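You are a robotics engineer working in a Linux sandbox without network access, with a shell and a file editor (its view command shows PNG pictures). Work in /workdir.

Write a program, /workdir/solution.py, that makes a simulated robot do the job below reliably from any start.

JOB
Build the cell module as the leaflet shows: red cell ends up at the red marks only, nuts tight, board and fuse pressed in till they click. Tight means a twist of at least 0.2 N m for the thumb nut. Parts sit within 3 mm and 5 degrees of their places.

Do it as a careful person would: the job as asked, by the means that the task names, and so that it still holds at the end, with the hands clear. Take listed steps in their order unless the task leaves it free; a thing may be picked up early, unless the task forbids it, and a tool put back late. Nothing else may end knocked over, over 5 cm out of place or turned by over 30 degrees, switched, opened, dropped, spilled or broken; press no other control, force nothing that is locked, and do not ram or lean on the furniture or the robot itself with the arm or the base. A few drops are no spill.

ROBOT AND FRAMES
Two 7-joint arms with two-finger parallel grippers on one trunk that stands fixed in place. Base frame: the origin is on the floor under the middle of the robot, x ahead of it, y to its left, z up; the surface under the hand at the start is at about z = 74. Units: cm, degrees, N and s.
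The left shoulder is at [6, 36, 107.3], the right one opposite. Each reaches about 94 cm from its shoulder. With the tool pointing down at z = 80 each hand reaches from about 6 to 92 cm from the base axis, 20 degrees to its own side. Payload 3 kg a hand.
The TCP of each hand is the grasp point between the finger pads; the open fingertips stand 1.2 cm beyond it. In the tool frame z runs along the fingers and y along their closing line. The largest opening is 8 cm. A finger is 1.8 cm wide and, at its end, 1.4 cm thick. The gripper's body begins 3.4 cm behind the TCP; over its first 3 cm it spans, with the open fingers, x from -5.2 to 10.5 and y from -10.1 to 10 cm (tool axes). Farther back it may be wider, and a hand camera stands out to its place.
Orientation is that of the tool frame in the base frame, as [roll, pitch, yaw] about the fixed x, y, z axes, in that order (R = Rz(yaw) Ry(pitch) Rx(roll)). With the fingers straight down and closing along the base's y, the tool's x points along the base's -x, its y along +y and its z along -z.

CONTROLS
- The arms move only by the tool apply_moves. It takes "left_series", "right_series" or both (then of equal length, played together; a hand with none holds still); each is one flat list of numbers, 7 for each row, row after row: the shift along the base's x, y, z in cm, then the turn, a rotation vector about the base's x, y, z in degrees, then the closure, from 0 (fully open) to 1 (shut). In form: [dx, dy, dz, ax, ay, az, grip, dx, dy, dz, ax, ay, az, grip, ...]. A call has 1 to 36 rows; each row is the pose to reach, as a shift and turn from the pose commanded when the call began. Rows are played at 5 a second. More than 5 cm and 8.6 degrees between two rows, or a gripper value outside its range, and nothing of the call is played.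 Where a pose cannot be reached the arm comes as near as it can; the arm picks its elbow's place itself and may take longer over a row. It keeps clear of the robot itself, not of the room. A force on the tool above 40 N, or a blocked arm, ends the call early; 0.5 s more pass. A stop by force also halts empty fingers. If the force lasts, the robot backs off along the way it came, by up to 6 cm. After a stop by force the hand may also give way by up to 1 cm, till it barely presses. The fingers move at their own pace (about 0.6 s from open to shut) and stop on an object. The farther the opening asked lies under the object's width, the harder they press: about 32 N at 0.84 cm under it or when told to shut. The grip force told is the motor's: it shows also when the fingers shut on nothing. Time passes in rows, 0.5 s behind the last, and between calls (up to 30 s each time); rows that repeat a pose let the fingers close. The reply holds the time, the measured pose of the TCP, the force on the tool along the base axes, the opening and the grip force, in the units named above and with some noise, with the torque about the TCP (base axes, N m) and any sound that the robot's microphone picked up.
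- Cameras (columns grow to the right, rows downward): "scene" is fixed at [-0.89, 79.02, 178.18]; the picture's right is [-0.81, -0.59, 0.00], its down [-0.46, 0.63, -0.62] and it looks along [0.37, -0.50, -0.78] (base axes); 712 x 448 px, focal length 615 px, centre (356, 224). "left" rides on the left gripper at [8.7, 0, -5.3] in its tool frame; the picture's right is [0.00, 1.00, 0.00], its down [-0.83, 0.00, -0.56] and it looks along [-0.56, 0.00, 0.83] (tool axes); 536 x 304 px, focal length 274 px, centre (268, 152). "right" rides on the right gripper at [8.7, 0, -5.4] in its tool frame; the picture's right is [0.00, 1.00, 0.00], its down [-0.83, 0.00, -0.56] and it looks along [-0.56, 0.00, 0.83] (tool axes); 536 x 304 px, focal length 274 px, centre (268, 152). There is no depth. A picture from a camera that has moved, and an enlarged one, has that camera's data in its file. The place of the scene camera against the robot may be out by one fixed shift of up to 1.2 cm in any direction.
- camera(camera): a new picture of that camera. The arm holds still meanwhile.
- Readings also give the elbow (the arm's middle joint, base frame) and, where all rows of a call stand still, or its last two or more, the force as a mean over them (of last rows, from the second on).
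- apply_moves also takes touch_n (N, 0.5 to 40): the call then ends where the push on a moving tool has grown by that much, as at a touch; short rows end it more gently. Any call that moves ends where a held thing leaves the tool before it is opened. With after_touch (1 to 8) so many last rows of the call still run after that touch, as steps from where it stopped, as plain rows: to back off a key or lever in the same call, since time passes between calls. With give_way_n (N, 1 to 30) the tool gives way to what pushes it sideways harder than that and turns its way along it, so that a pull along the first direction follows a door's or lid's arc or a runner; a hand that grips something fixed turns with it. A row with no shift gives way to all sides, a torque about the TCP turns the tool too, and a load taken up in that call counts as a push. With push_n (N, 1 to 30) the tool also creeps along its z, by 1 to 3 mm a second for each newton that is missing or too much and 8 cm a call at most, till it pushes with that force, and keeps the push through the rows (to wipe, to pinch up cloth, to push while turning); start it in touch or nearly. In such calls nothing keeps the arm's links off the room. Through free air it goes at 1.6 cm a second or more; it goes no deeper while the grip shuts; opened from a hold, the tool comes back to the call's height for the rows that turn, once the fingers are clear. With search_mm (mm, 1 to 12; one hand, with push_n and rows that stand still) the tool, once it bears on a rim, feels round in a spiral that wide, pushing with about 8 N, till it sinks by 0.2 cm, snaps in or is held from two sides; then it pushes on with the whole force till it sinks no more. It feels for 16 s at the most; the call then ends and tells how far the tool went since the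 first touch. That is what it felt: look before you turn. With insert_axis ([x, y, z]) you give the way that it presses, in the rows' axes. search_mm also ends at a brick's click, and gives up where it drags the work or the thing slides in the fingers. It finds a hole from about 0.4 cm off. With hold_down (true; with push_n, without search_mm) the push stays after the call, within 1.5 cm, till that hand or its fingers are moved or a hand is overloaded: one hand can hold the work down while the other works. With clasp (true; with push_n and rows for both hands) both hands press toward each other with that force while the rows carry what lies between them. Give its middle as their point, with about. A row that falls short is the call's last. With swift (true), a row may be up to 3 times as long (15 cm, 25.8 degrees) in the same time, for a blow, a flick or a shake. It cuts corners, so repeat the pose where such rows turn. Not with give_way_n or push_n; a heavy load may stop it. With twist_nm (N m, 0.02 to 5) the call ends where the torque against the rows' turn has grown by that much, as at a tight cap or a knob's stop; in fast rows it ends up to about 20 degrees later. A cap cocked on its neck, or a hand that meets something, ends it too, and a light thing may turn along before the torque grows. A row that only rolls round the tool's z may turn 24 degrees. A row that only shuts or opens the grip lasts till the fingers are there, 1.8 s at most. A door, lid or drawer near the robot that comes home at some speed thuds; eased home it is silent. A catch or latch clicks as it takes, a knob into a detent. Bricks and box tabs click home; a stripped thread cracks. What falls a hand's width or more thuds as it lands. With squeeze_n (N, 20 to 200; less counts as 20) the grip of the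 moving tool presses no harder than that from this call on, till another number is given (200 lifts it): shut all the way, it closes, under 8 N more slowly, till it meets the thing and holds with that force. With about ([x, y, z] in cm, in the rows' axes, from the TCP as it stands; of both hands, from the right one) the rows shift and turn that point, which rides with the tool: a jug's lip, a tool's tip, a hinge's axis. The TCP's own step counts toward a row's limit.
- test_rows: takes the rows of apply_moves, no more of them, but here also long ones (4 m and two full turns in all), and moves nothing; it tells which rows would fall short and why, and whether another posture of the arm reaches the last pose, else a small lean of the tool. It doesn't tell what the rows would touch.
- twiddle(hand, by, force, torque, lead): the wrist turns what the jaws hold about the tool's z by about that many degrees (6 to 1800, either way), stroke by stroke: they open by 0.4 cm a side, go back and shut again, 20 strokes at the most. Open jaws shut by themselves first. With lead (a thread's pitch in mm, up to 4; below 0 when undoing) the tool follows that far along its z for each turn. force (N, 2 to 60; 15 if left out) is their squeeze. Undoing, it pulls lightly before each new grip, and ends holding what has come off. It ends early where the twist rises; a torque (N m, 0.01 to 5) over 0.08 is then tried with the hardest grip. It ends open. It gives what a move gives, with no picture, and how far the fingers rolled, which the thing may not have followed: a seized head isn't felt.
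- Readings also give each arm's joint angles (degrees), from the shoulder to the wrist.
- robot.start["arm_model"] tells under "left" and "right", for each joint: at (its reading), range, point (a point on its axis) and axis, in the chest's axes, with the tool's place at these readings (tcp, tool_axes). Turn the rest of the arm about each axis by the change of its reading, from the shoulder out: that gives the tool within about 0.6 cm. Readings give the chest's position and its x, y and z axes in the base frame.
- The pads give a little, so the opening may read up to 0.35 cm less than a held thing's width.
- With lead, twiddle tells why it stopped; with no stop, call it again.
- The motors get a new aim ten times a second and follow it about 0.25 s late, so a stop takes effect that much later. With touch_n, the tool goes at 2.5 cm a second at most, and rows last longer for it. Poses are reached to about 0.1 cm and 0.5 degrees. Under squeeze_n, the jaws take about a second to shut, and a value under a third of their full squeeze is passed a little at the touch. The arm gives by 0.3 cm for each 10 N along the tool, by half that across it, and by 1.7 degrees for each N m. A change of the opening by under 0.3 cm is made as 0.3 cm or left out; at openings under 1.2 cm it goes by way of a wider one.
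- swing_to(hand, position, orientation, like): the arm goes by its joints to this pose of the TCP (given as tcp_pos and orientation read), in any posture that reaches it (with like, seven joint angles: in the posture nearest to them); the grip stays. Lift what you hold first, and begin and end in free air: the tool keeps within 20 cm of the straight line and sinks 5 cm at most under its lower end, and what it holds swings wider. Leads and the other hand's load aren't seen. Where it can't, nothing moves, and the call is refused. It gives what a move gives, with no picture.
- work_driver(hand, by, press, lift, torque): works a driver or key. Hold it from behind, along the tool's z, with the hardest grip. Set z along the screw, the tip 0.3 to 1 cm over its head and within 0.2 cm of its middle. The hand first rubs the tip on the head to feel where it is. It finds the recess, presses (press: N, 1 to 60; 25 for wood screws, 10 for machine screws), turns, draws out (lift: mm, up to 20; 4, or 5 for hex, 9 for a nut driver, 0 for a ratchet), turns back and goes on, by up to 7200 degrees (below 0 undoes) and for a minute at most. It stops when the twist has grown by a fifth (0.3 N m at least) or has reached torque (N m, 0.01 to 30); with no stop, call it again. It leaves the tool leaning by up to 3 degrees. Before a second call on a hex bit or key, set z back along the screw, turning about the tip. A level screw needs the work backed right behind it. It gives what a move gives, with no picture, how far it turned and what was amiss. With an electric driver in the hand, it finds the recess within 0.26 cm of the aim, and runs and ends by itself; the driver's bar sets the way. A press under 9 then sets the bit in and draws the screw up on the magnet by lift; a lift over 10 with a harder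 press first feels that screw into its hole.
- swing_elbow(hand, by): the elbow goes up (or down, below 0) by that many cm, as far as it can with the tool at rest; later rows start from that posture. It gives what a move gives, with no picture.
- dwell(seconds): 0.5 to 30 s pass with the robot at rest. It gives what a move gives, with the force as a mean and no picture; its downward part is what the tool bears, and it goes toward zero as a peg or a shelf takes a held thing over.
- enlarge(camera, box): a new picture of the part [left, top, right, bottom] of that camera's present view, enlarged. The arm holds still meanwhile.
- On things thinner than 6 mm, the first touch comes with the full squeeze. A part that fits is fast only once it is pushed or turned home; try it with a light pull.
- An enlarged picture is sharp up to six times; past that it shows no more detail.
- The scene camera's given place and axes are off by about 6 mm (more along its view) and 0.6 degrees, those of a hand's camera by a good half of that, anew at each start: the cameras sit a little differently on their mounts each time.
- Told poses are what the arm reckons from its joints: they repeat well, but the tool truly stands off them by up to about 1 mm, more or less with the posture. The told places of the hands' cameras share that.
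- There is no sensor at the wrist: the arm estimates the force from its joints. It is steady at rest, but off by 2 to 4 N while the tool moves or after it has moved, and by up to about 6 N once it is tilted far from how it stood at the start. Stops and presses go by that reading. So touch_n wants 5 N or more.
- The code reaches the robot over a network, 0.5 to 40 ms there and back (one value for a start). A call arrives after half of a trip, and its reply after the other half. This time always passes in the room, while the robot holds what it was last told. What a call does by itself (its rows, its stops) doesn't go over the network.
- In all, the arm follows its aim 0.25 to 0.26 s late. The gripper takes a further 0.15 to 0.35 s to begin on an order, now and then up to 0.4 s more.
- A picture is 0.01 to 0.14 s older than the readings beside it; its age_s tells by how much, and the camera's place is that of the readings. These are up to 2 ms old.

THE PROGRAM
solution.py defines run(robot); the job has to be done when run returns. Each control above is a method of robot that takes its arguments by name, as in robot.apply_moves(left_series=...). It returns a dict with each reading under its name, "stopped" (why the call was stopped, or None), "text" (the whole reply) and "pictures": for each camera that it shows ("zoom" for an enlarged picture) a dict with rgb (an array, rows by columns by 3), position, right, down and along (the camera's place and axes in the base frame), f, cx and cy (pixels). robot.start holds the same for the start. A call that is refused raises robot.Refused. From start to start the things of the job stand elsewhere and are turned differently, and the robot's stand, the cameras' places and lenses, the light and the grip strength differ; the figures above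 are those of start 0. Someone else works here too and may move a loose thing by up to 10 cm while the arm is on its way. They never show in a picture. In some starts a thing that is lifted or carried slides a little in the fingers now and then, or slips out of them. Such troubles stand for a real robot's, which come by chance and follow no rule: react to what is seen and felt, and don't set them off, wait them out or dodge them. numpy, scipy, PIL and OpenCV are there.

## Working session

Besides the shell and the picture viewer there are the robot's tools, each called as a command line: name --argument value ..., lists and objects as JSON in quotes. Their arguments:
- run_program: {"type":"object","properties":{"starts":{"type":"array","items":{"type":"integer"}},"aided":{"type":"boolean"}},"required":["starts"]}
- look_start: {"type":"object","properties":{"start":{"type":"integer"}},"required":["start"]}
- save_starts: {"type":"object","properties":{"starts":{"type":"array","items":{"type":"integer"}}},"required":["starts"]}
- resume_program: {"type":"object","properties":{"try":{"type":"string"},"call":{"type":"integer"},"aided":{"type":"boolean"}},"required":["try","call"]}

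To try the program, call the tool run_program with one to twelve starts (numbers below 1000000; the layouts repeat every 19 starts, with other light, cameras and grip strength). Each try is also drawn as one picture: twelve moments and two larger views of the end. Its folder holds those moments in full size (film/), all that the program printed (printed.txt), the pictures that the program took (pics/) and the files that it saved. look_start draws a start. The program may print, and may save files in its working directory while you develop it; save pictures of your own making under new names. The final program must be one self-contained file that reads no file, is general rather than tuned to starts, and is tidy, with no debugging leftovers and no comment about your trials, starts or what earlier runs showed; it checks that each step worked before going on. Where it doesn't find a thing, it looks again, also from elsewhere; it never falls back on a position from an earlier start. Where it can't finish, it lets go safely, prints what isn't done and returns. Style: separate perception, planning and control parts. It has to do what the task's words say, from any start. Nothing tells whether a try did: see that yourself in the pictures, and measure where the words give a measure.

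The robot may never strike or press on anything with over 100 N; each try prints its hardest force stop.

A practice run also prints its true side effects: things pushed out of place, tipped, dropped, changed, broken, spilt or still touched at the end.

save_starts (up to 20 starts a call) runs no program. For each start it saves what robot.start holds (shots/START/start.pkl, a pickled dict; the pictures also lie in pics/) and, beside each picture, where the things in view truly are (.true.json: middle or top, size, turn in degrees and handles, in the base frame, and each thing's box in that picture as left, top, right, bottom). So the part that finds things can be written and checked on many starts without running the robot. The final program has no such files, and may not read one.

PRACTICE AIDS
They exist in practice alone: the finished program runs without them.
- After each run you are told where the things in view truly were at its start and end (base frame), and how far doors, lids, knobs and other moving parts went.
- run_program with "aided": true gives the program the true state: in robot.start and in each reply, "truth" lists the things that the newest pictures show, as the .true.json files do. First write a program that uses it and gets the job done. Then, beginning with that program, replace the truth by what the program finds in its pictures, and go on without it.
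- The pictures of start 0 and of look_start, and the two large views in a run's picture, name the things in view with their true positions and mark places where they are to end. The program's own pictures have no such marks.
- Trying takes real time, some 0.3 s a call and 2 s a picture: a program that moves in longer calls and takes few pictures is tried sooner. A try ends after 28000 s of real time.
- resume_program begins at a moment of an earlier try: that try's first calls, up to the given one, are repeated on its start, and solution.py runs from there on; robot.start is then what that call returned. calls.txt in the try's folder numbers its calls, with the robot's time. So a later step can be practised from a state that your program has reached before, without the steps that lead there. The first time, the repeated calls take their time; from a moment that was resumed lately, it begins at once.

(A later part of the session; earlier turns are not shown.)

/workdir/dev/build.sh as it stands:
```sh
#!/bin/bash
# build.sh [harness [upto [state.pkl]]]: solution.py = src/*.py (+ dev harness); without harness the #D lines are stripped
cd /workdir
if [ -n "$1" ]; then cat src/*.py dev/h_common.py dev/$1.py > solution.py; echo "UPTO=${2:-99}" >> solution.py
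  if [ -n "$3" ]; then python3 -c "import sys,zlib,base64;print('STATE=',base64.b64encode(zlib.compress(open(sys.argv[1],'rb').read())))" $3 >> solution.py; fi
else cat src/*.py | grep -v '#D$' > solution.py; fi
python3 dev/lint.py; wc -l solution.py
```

```bash
cd /workdir; cat src/70_job.py
```

```text
# ======================================================================================
# The job
# ======================================================================================

MOST_SETBACKS = 8
NUDGES = (0.0, -4.0, 2.0)  # how far ahead the views of the table are shifted when it is searched again
RUN_DOWN = 1980  # the turn that takes a nut most of the way down its stud
NUT_OPENING = WIDTHS[NUT] + 1.0
TIGHT = 0.2  # N m
MOST_STROKES, STRONG_GRIP = 36, 29.0
CLICK_FORCES = (18.0, 24.0, 30.0)
PADS = Shape(pad_prisms(), spacing=0.08)


class Job:
    def __init__(self, robot):
        self.scene = Scene()
        self.arms = [Arm(robot, side, self.scene) for side in ("left", "right")]
        self.seats, self.failed, self.just_seen, self.just_surveyed = [], [], [], False

    def use(self, arm):
        """Gets the other arm out of the way, and this one into a good posture."""
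        for one in self.arms:
            if not one.parked and (one is not arm or one.is_twisted()):
                one.park()
        return arm

    def planner(self):
        return Planner(self.scene, self.arms, self.failed)

    # Looking

    def visits(self, arm, poses):
        """Takes the arm to each of the poses in turn, but for those that it cannot go to."""
        for pose in poses:
            clear = clearance(self.scene, hand_at(pose, 8.0), most=1.0) >= 1.0 and arm.reach.strain(pose) < np.inf
            route = clear and self.use(arm).way_to(pose, arm.opening if arm.load else 8.0)
            if route:
                arm.travel(pose, 8.0, route)
                yield True

    def view_from(self, arm, poses, points=None, most=None):
        return [arm.look(points) for _ in itertools.islice(self.visits(arm, poses), most)]

    def check_surroundings(self, arm):
        """Makes sure that nothing stands under the hand that has come there since the table was last searched."""
        strange = 0.0 if self.just_surveyed else self.scene.strange_area(arm.look())
        print("  strange %.1f" % strange, end="")  #D
        if strange > 2.0:
            raise Lost("a thing that was moved")

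    def overview(self, nudge):
        """Pictures of the whole table from above."""
        (near, right), (_, left) = self.scene.low, self.scene.high
        pictures = []
        for arm, end in zip(self.arms, (left, right)):
            middle = (left + right) / 2
            spots = [(12, 0.2, 24), (12, 0.62, 24), (25, 0.62, 16)]
            poses = [view_pose(np.array([near + x + nudge + 47 * np.tan(np.radians(34 - lean)), middle + part * (end - middle), TABLE_Z]),
                               47 / np.cos(np.radians(34 - lean)), 0.0, lean) for x, part, lean in spots]
            pictures += self.view_from(arm, poses)
        return pictures

    def calibrate(self, arm):
        """Finds how the hand camera truly sits, from its own fingers and from the base while the wrist turns over it."""
        base, pictures, gauges = self.scene.base, [], []
        inward = unit((arm.reach.shoulder - base.position) * [1, 1, 0])
        spots = [base.position + 17.0 * UP + back * inward for back in range(0, 25, 4)]
        spot = next((spot for spot in spots if arm.reach.strain(tool_pose(spot)) < 1.0), spots[-1])
        easy = -arm.reach.roll(tool_pose(spot))
        for spin in (-100, 0, 100):
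            for picture in self.view_from(arm, [tool_pose(spot, easy + spin)], outline(base)):
                pictures.append(picture)
                gauges.append((arm.look(), Body(PADS, arm.pose)))
                gauges[-1][0].riders.clear()
        share = self.scene.fit_mount(arm.mount, pictures, gauges)
        print("calibrated", arm.side, len(pictures), "%.2f" % share, np.array([agreement([p], [b]) for p, b in gauges]), offset_from(np.eye(4), arm.mount.pose), base.position, np.array([yaw_of(base.pose), tilt_of(base.pose)]))  #D
        if len(pictures) < 2 or share < 0.65:
            raise Lost("the base")

    def get_to_know(self, nudge):
        """Finds the table, and on it the base, calibrates the hand cameras and finds everything else."""
        first = []
        for arm in self.arms:
            arm.parked = True
        for arm in self.arms:
            arm.travel(view_pose(np.array([52.0, 0.7 * arm.reach.shoulder[1], TABLE_Z]), 54.0, 0.0, 22.0), 8.0)
            first.append(arm.look())
        self.scene.set_table(*Finder(first).find_table())
        pictures = self.overview(nudge)
        self.scene.read_frame(pictures)
        for arm in self.arms[::-1]:
            self.calibrate(arm)
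        self.scene.read(pictures)
        self.seats = assembly_order(self.scene.base, self.arms[0].reach.shoulder)

    def survey(self, nudge):
        self.scene.read(self.overview(nudge), [arm.load for arm in self.arms if arm.load])
        self.just_seen, self.just_surveyed = [], True

    def find_again(self, arm, thing, pick):
        """Takes a close look at a loose thing and its surroundings; at one that has fallen, from more sides."""
        yaw, outward = swing_and_yaw(pick)[1], heading(thing.position - arm.reach.shoulder)
        others = [view_pose(thing.position, away, yaw + spin, 8.0) for away in (22.0, 32.0) for spin in (0, 45, -45, 90, -90)]
        from_afar = [view_pose(thing.position, away, outward + spin, -15.0) for away in (24.0, 32.0) for spin in (-20, 20)]
        all_round = [view_pose(thing.position, away, yaw + spin, lean) for away in (20.0, 30.0, 42.0)
                     for lean in (20.0, 0.0, 40.0, -20.0) for spin in sorted(range(-150, 181, 30), key=abs)]
        poses = [above(tool_pose(pick[:3, 3], yaw), 8.0), *others, *from_afar, *all_round]
        arm = next((one for one in sorted(self.arms, key=lambda one: one is not arm) if any(self.visits(one, poses))), None)
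        if not arm:
            raise Lost(f"a view of the {thing.kind.name}")
        self.check_surroundings(arm)
        pictures = [arm.look(outline(thing), margin=1.0)]
        if is_lying(thing) or thing.astray:
            poses = [view_pose(thing.position, 24.0, yaw + spin, lean) for spin, lean in ((-20, -8.0), (20, 32.0))]
            pictures += self.view_from(arm, poses + from_afar[::-1] + all_round[::-7], outline(thing), most=2)
        before = thing.pose  #D
        share = fit(pictures, {thing: resting_doubt(thing, 0.4)}, self.scene.things(), reach=0.6, rounds=8)
        finder = self.scene.finder(pictures, thing)
        found = finder.best_near(thing, 1.0, 15.0) if share < 0.6 and len(pictures) > 1 else finder.best_flip(thing, 1.02)
        thing.pose = found.pose
        keep_on_table(thing)
        print("  look", thing.kind.name, len(pictures), "share %.2f" % share, thing.position - before[:3, 3], thing.position, "%.0f" % tilt_of(thing.pose), np.array(finder.ratios))  #D
        if found is not thing and len(pictures) == 1:
            thing.astray = True
        elif max(share, agreement(pictures, [thing], self.scene.things())) > 0.35:
            self.just_seen.append(thing)
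        else:
            raise Lost(f"the {thing.kind.name}")

    def check_hold(self, arm):
        """Measures how the load sits in the fingers, between which it may have slid or swung. Tells whether that worked."""
        load = arm.load
        for widely, margin, enough in ((False, 0.5, 0.55), (True, 2.0, 0.42)):
            picture = arm.look(outline(load), margin)
            picture.riders.pop()
            share = self.scene.fit_held(picture, load, arm.pose, widely)
            print("  hold %.2f" % share, (inverse(arm.pose) @ load.pose)[:3, 3] - arm.hold[:3, 3], rotation_between(arm.hold, inverse(arm.pose) @ load.pose))  #D
            if share > enough:
                arm.hold = inverse(arm.pose) @ load.pose
                return True
            load.pose = arm.pose @ arm.hold
        return False

    def check_place(self, holder, pictures):
        """Measures where the module, the clamp bar on it or the fuse stand is."""
        scene, target, parts = self.scene, holder, [holder]
        if holder is scene.base:
            target, parts = Thing(scene.module_kind(vague=[CELL]), holder.pose), [holder, *scene.mounted]
        spreads = doubt(holder.pose, [0.2, 0.2, 0.04, 0.05, 0.05, 0.5])
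        before = holder.pose  #D
        share = fit(pictures, {target: spreads}, scene.things(*parts), reach=0.4, rounds=8)
        print("  place", holder.kind.name, len(pictures), "%.2f" % share, offset_from(before, target.pose))  #D
        if share < 0.45:
            raise Lost(f"the {holder.kind.name}")
        holder.pose = target.pose
        if holder is not scene.stand:
            scene.keep_together(holder)

    def side_views(self, arm=None):
        """Two pictures of the module from its long side that faces the robot."""
        base = self.scene.base
        arm = arm or min(self.arms, key=lambda one: length(one.reach.shoulder - base.position))
        across = wrap(2 * heading(base.pose[:3, 1])) / 2
        poses = [view_pose(base.position + 6 * UP, 24.0, across + spin, 8.0) for spin in (-25, 25, 0, -50, 50)]
        return self.view_from(arm, poses, outline(base), most=2)

    def inspect(self, thing, pictures):
        """Measures how a mounted part sits. Tells whether it is in its seat, else takes it for loose."""
        scene, spreads = self.scene, {}
        if len(pictures) > 1:
            spreads = {part: doubt(part.pose, [0.1, 0.1, 0.05, 0.3, 0.3, 0.5])
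                       for part in [scene.base, *scene.mounted] if part.kind is not CELL}
        spreads[thing] = doubt(thing.pose, [0.15, 0.15, 0.1 + thing.seat.catch / 3, 1.0, 1.0, 1.0])
        fit(pictures, spreads, scene.things(), reach=0.4, rounds=8)
        share, (distance, angle) = agreement(pictures, [thing], scene.things()), thing.seat.errors(scene, thing)
        print("  inspect", len(pictures), "%.2f" % share, thing.kind.name, offset_from(thing.seat.pose(scene), thing.pose))  #D
        if share < 0.3 or distance > 0.3 or angle > 4.0:
            scene.unmount(thing)
        scene.note_places()
        return thing in scene.mounted

    def confirm(self, thing, pictures):
        if not self.inspect(thing, pictures):
            raise Lost(f"the {thing.kind.name}, which is not in its seat")

    # Moving things

    def first_feasible(self, seat, start_over):
        """The best move toward the seat that its arm can follow, with the route to its start."""
        for moves in self.planner().choices(seat, start_over):
            for move in moves[:3] + moves[3:60:6]:
                first, *others = move.stations()
                if self.use(move.arm).way_to(first, move.opening(), then=others):
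                    return move
        for arm in self.arms:
            if arm.load and start_over:
                self.lay_down(arm)
        raise Lost(f"a way to take the {seat.kind.name}")

    def still_holds(self, move):
        """Looks closely at the thing of a move, and tells whether the move suits what is seen."""
        thing, before = move.thing, move.thing.pose
        if move.arm.load or thing in self.just_seen:
            return True
        self.find_again(move.arm, thing, move.pick)
        return (isinstance(move, Move) and length(rotation_between(before, thing.pose)) < 20 and move.grip.suits(thing)
                and clearance(self.scene, hand_at(move.grip.on(thing.pose), move.opening()), thing) > 0)

    def shove(self, move):
        """Pushes a thing along gently."""
        arm = move.arm
        arm.travel(above(move.pick, move.fingers), move.fingers)
        arm.descend(raised(move.pick, 3.0))
        if not arm.creep(move.pick, 0.35):
            arm.creep(move.place, 0.35, TOUCH + 2)
            arm.follow([shift(*0.4 * unit(move.pick[:3, 3] - move.place[:3, 3])) @ arm.pose])
        print("  shoved", move.fingers, move.pick[:3, 3], move.place[:3, 3], arm.pose[:3, 3])  #D
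        raise Lost(f"the {move.thing.kind.name}, which had to be pushed free")

    def take(self, move):
        arm, thing, grip = move.arm, move.thing, move.grip
        pick = grip.on(thing.pose)
        hand = hand_at(pick, grip.opening())
        arm.travel(above(pick, grip.opening()), grip.opening())
        arm.descend(raised(pick, outline(thing)[:, 2].max() + 0.5 - lowest(hand)))
        if arm.creep(pick, 0.35) and arm.pose[2, 3] - pick[2, 3] > 0.25:
            raise Lost(f"the room round the {thing.kind.name}")
        arm.set_opening(0.0)
        print("  gripped", arm.side, arm.opening, np.round(grip[0], 1), grip[1], np.round(np.array(grip[2:], float), 1), (arm.pose[:3, 3] - pick[:3, 3]))  #D
        if not grip.is_met_by(arm.opening):
            arm.set_opening(grip.opening())
            raise Lost(f"the {thing.kind.name}")
        arm.load, arm.grip, arm.hold = thing, grip, held_pose(thing, grip, arm.pose)
        self.scene.loose.remove(thing)
        arm.follow([raised(arm.pose, 1.5)])

    def let_go(self, arm):
        """Opens the fingers as far as there is room, and lifts the hand."""
        arm.load = None
        wider = [min(8.0, arm.grip.width + more) for more in (2.0, 1.0)]
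        arm.set_opening(next((opening for opening in wider if clearance(self.scene, hand_at(arm.pose, opening)) > 0.3
                              and lowest(hand_at(arm.pose, opening)) > TABLE_Z + 0.05), arm.grip.width + RELEASE))
        arm.follow([raised(arm.pose, 1.5), above(arm.pose, arm.opening)])

    def hover(self, arm, place):
        """Takes the load over its place, or a little beside that if it stands out better there."""
        pose = above(place, arm.opening, arm.carried())
        if not any(self.visits(arm, before_plain_ground(self.scene, pose, arm.carried()))):
            arm.travel(pose)

    def put_down(self, arm, goal, near):
        """Sets the load down on a free spot of the table."""
        def place(height=0.0):
            return off_table(raised(tool_for(arm.load.kind, goal, arm.hold, near), height), arm.grip.width)

        self.hover(arm, place())
        seen = self.check_hold(arm)
        if seen:
            self.check_surroundings(arm)
        arm.descend(place(1.0 if seen else 4.0))
        arm.creep(place(-0.1), 0.12)
        print("  put down", bool(arm.reply["stopped"]), arm.pose[2, 3] - place()[2, 3])  #D
        thing = arm.load
        self.let_go(arm)
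        thing.pose, thing.astray = goal, not seen
        self.scene.loose.append(thing)

    def hand_over(self, giver, place, pick):
        """Holds the load out, and has the other hand take it from its other side."""
        taker, thing = pick.arm, giver.load
        giver.travel(place)
        self.check_hold(giver)
        pose = thing.pose @ inverse(pick.hold)
        taker.travel(pose @ shift(z=-10.0), pick.grip.width + HANDING_ROOM)
        if not taker.creep(pose, 0.4):
            taker.set_opening(0.0)
        print("  taken over", taker.opening, pick.grip.width, taker.reply["left_wrist_force"], taker.reply["right_wrist_force"])  #D
        leaving = giver if pick.grip.is_met_by(taker.opening) else taker
        if leaving is giver:
            giver.load, thing.astray = None, True
            taker.load, taker.grip, taker.hold = thing, pick.grip, pick.hold
        leaving.set_opening(leaving.opening + HANDING_ROOM)
        leaving.follow([leaving.pose @ shift(z=-10.0)])
        leaving.park()
        if leaving is taker:
            raise Lost(f"the {thing.kind.name} in the other hand")
        taker.travel(above(tool_pose(taker.pose[:3, 3], -taker.reach.roll(tool_pose(taker.pose[:3, 3]))), taker.opening, taker.carried()))

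    def line_up(self, arm, seat, near):
        """Brings the load just over its seat, by close looks at both. Gives the hand's pose with the load home."""
        def place():
            return tool_for(seat.kind, seat.pose(self.scene), arm.hold, near)

        holder = seat.holder(self.scene)
        if seat.kind is CELL:
            self.hover(arm, place())
            self.check_place(holder, [arm.look(outline(holder))])
        else:
            over = raised(above(place(), arm.opening, arm.carried()), 3.0)
            across = holder.pose[:3, 1] * (12.0 if seat.support is BASE else 6.0)
            poses = [shift(*part * across) @ over for part in (-1, 1, -0.5, 0.5)] + [over, raised(over, -3.0)]
            self.check_place(holder, self.view_from(arm, poses, outline(holder), most=2))
            self.hover(arm, place())
        if not self.check_hold(arm):
            raise Lost(f"the {seat.kind.name} in the fingers")
        if clearance(self.scene, hand_at(place(), arm.opening)) < -0.1:
            raise Lost(f"the room for the fingers, in which the {seat.kind.name} has slid")
        arm.descend(raised(place(), seat.entry + 0.6))
        if seat.kind is CELL:
            spot = seat.pose(self.scene)[:3, 3]
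            self.check_place(holder, [arm.look(spot + list(itertools.product((-5, 5), (-5, 5), (-3,))))])
        arm.follow([raised(place(), seat.entry + 0.3)])
        return place()

    def lower_in(self, arm, seat, home):
        """Lowers the load into its seat, and feels for the way in if it bears on a rim."""
        def height():
            return arm.pose[2, 3] - home[2, 3] - seat.catch

        arm.clicked = False
        if not arm.creep(raised(home, seat.entry - 0.3), 0.1):
            arm.creep(raised(home, -0.2), 0.15)
        print("  seat", bool(arm.reply["stopped"]), "%.2f" % (arm.pose[2, 3] - home[2, 3]), arm.reply[arm.side + "_wrist_force"], arm.pose[:2, 3] - home[:2, 3])  #D
        if height() > 0.4:
            arm.push([10.0], search_mm=3.0)
            print("  felt", "%.2f" % (arm.pose[2, 3] - home[2, 3]), arm.reply[arm.side + "_wrist_force"], arm.pose[:2, 3] - home[:2, 3])  #D
        if not arm.clicked and (abs(height()) > 0.4 or length(arm.pose[:2, 3] - home[:2, 3]) > 0.55):
            raise Lost(f"the seat of the {seat.name}")

    def run_down(self, arm, seat):
        """Takes a fresh, centred grip on the nut that rests on its stud, and turns it most of the way down."""
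        arm.load = None
        arm.set_opening(NUT_OPENING)
        resting = raised(seat.pose(self.scene), seat.catch)
        arm.follow([tool_pose(apply(resting, NUT_GRIP), swing_and_yaw(arm.pose)[1])])
        arm.screw(RUN_DOWN)

    def deliver(self, move):
        arm, thing, seat = move.arm, move.thing, move.seat
        if isinstance(move.goal, Pick):
            return self.hand_over(arm, move.place, move.goal)
        if not seat:
            return self.put_down(arm, move.goal, move.place)
        self.lower_in(arm, seat, self.line_up(arm, seat, move.place))
        if seat.kind is NUT:
            self.run_down(arm, seat)
        elif seat.catch:
            arm.push(CLICK_FORCES)
            thing.fast = arm.clicked
        self.let_go(arm)
        if seat is IN_STAND:
            thing.pose = seat.pose(self.scene)
            self.scene.loose.append(thing)
            return
        self.scene.mount(thing, seat)
        if not thing.fast:
            self.confirm(thing, [arm.look(outline(thing))] if seat.kind is CELL else self.side_views(arm))

    def advance(self, seat, start_over):
        """Makes one move toward filling the seat."""
        move = self.first_feasible(seat, start_over)
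        self.failed.append(move)
        if self.still_holds(move):
            self.use(move.arm)
            if isinstance(move, Shove):
                self.shove(move)
            if not move.arm.load:
                self.take(move)
            self.deliver(move)
            self.just_seen, self.just_surveyed = [], False
        self.failed.pop()

    # Making things fast

    def reach_for(self, thing, opening):
        """Brings a hand to a mounted part, with room for its wrist to turn either way. Gives the arm."""
        picks = self.planner().picks(thing, fastening_grips(thing))
        for _, arm, grip, pose, _ in sorted(picks, key=lambda pick: pick.cost + abs(pick.arm.reach.roll(pick.pose)) / 60)[:6]:
            if self.use(arm).way_to(above(pose, 8.0), 8.0, then=[pose]):
                self.check_place(self.scene.mounted_of(BAR)[0], self.side_views(arm))
                arm.travel(above(grip.on(thing.pose), opening), opening)
                arm.descend(grip.on(thing.pose))
                return arm
        raise Lost(f"a way to the {thing.seat.name}")

    def tighten(self, nut):
        """Turns a nut on until it withstands the twist that counts as tight, and then gives it some more.
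        A weak grip slips soon after that twist; then the bar is pressed down, so that the nut turns further."""
        nut.pose = raised(nut.pose, nut.seat.pose(self.scene)[2, 3] - nut.position[2])
        self.scene.note_places()
        arm = self.reach_for(nut, NUT_OPENING)
        middle, firm = arm.pose, 0
        for _ in range(MOST_STROKES):
            force, resisted = arm.wring(middle, 80, twist_nm=0.9 * TIGHT)
            firm += resisted
            if firm == 2:
                if force < STRONG_GRIP:
                    arm.wring(middle, 80, push_n=15.0)
                for _ in range(2):
                    arm.wring(middle, 40, twist_nm=2 * TIGHT)
                return arm.withdraw()
        raise Lost(f"the {nut.seat.name}, which does not get tight")

    def press(self, thing):
        """Presses a part that has not clicked yet home with the shut fingers."""
        arm = self.reach_for(thing, 0.0)
        arm.clicked = False
        arm.creep(raised(arm.pose, -1.0), 0.15)
        arm.push(CLICK_FORCES)
        arm.withdraw()
        thing.fast = arm.clicked
        if not thing.fast:
            raise Lost(f"the {thing.seat.name}, which does not click")

    def fasten(self, seat):
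        """Makes the parts of the seat's step fast. Each nut lifts the bar's other end, so they are tightened in turn."""
        parts = self.scene.mounted_of(seat.kind)
        if seat.kind is not NUT:
            return self.press(*parts)
        for nut in (parts[1], parts[0], parts[1]):
            self.tighten(nut)
        for nut in parts:
            nut.fast = True

    # The whole

    def recover(self, setbacks):
        """Lifts the hands clear, lets things come to rest and looks at the whole table anew."""
        for arm in self.arms:
            arm.withdraw()
        for arm in self.arms:
            if setbacks % 3 == 0:
                arm.park()
        self.arms[0].call("dwell", seconds=2.0)
        self.survey(NUDGES[(setbacks - 1) % len(NUDGES)])
        for seat in self.scene.empty(self.seats):
            for thing in [thing for thing in self.scene.loose if thing.kind is seat.kind and seat.is_open(self.scene)]:
                if np.less(seat.errors(self.scene, thing), (0.6, 10.0)).all():
                    self.scene.loose.remove(thing)
                    self.scene.mount(thing, seat)
                    self.inspect(thing, self.side_views())
        for thing in self.scene.lying_on_top():
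            self.confirm(thing, self.side_views())

    def work_left(self):
        return unfinished(self.scene, self.seats)

    def build(self):
        """Works through the seats in their order, and gives up after too many setbacks or steps without progress."""
        setbacks, steps, in_doubt = 0, 0, False
        while (not self.seats or self.work_left()) and setbacks < MOST_SETBACKS and steps < 5 * MOST_SETBACKS:
            before, steps = self.work_left(), steps + 1
            try:
                if not self.seats:
                    self.get_to_know(NUDGES[setbacks % len(NUDGES)])
                elif in_doubt:
                    self.recover(setbacks)
                elif self.scene.empty(before[:1]):
                    self.advance(before[0], start_over=setbacks > 1)
                else:
                    self.fasten(before[0])
                in_doubt = False
            except Lost as lost:
                print(f"Looking again for {lost}.")
                setbacks, in_doubt = setbacks + 1, True
            if not in_doubt and (not before or len(self.work_left()) < len(before)):
                setbacks, steps = 0, 0

    def review(self):
        """Takes a last look at the parts on the clamp bar."""
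        pictures = self.side_views()
        for thing in [thing for thing in self.scene.mounted if thing.seat.support is BAR]:
            self.inspect(thing, pictures)

    def lay_down(self, arm):
        """Gets rid of a load gently, on the first free spot of the table that the hand can get over."""
        over = above(arm.pose, arm.opening, arm.carried())
        spots = self.planner().free_spots(arm.load, 4.0, 20)
        if not any(self.visits(arm, [shift(*(spot - arm.load.position[:2])) @ over for spot in spots])):
            raise Lost(f"a free spot for the {arm.load.kind.name}")
        arm.creep(raised(arm.pose, TABLE_Z - lowest(arm.load)), 0.3)
        self.let_go(arm)

    def leave(self):
        """Empties the hands and takes them clear of everything."""
        for step, arm in itertools.product((self.lay_down, Arm.withdraw, Arm.park), self.arms):
            try:
                if arm.load or step != self.lay_down:
                    step(arm)
            except Lost as lost:
                print(f"Could not find {lost}.")


def run(robot):
    job = Job(robot)
    try:
        job.build()
        if job.seats and not job.work_left():
            job.review()
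    except Exception as error:  # whatever it is, the hands have to be emptied and taken clear
        print(f"Stopped early: {error!r}")
    job.leave()
    left = [seat.name for seat in job.work_left()] if job.seats else ["everything"]
    print(f"Not done: {', '.join(left)}." if left else "The module is built.")
```

```bash
cd /workdir; dev/build.sh; python3 dev/lint.py x; awk 'length>140' solution.py | wc -l; awk 'length>160' solution.py | wc -l; grep -n "print(" solution.py; grep -n -i "truth\|open(\|pickle\|#D\|start [0-9]\|trial" solution.py; grep -n "#" solution.py | grep -v "^.*# ====" | head -80
```

```text
2484 solution.py
UNUSED STATE
1
0
2444:                print(f"Looking again for {lost}.")
2471:                print(f"Could not find {lost}.")
2481:        print(f"Stopped early: {error!r}")
2484:    print(f"Not done: {', '.join(left)}." if left else "The module is built.")
1446:    def is_open(self, scene):
2417:            for thing in [thing for thing in self.scene.loose if thing.kind is seat.kind and seat.is_open(self.scene)]:
20:# Geometry
101:# Part models
104:# Colour in even light, and how far its log brightness and its hue may stray.
118:VAGUE = np.isin(list(PAINTS), ["wall", "steel", "rim", "unknown"])  # only strong hues show an edge beside these
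399:# Perception: pictures and model fitting
554:        step[np.logical_or(*np.split(paint == PAINT_INDEX["fins"], 2)), 0] = 0.0  # bare metal may be of any brightness
560:        self.before_room = (np.maximum(*np.split(depth, 2)) > 4 * own_depth + 30)[usable]  # which is of any colour
663:# Perception: finding the things on the table
666:GRID = 3.0  # map cells in a cm
1034:        if self.mounted and not module:  # something may cover it
1134:# Planning
1138:TIP = 1.2  # how far the fingertips stand beyond the TCP
1139:RELEASE = 0.45  # how much wider than a thing the fingers open to let it go
1140:HANDING_ROOM = 1.6  # how much wider they open when it goes from hand to hand
1141:TRAVEL_Z = TABLE_Z + 12.0  # the hands and their loads travel above this
1142:RESTING = np.array([-17.0, 6.0, 0.0, 106.0, 0.0, 68.0, -17.0])  # joint angles with the hand high and to the side
1143:UPRIGHT = np.array([-17.0, 0.0, 0.0, 112.0, 0.0, 68.0, -17.0])  # the same with the first and third axes in line
1144:CAMERA = shift(8.665, 0.0, -5.365) @ turn(y=-34.2) @ turn(z=90)  # a hand camera in its tool frame
1227:        nearest, farthest = length(np.maximum(line, [-np.inf, -np.inf, 0.0])), length(line)  # on the way down to it
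1250:Load = namedtuple("Load", "shape hold")  # hold is its pose in the tool frame
1343:    plain_end = 1.0 if kind is BOARD else 0.0  # the camera measures the board best by its connector
1358:# The ways to pinch each kind: the axis along which the fingers close (None: across a round part),
1359:# the width there, the middle of the points that can be taken, and how far they reach from it.
1783:# Control
1786:TOUCH = 6.0  # the push at which a careful move stops
1995:# The job
1999:NUDGES = (0.0, -4.0, 2.0)  # how far ahead the views of the table are shifted when it is searched again
2000:RUN_DOWN = 1980  # the turn that takes a nut most of the way down its stud
2002:TIGHT = 0.2  # N m
2024:    # Looking
2172:    # Moving things
2353:    # Making things fast
2405:    # The whole
2480:    except Exception as error:  # whatever it is, the hands have to be emptied and taken clear
```

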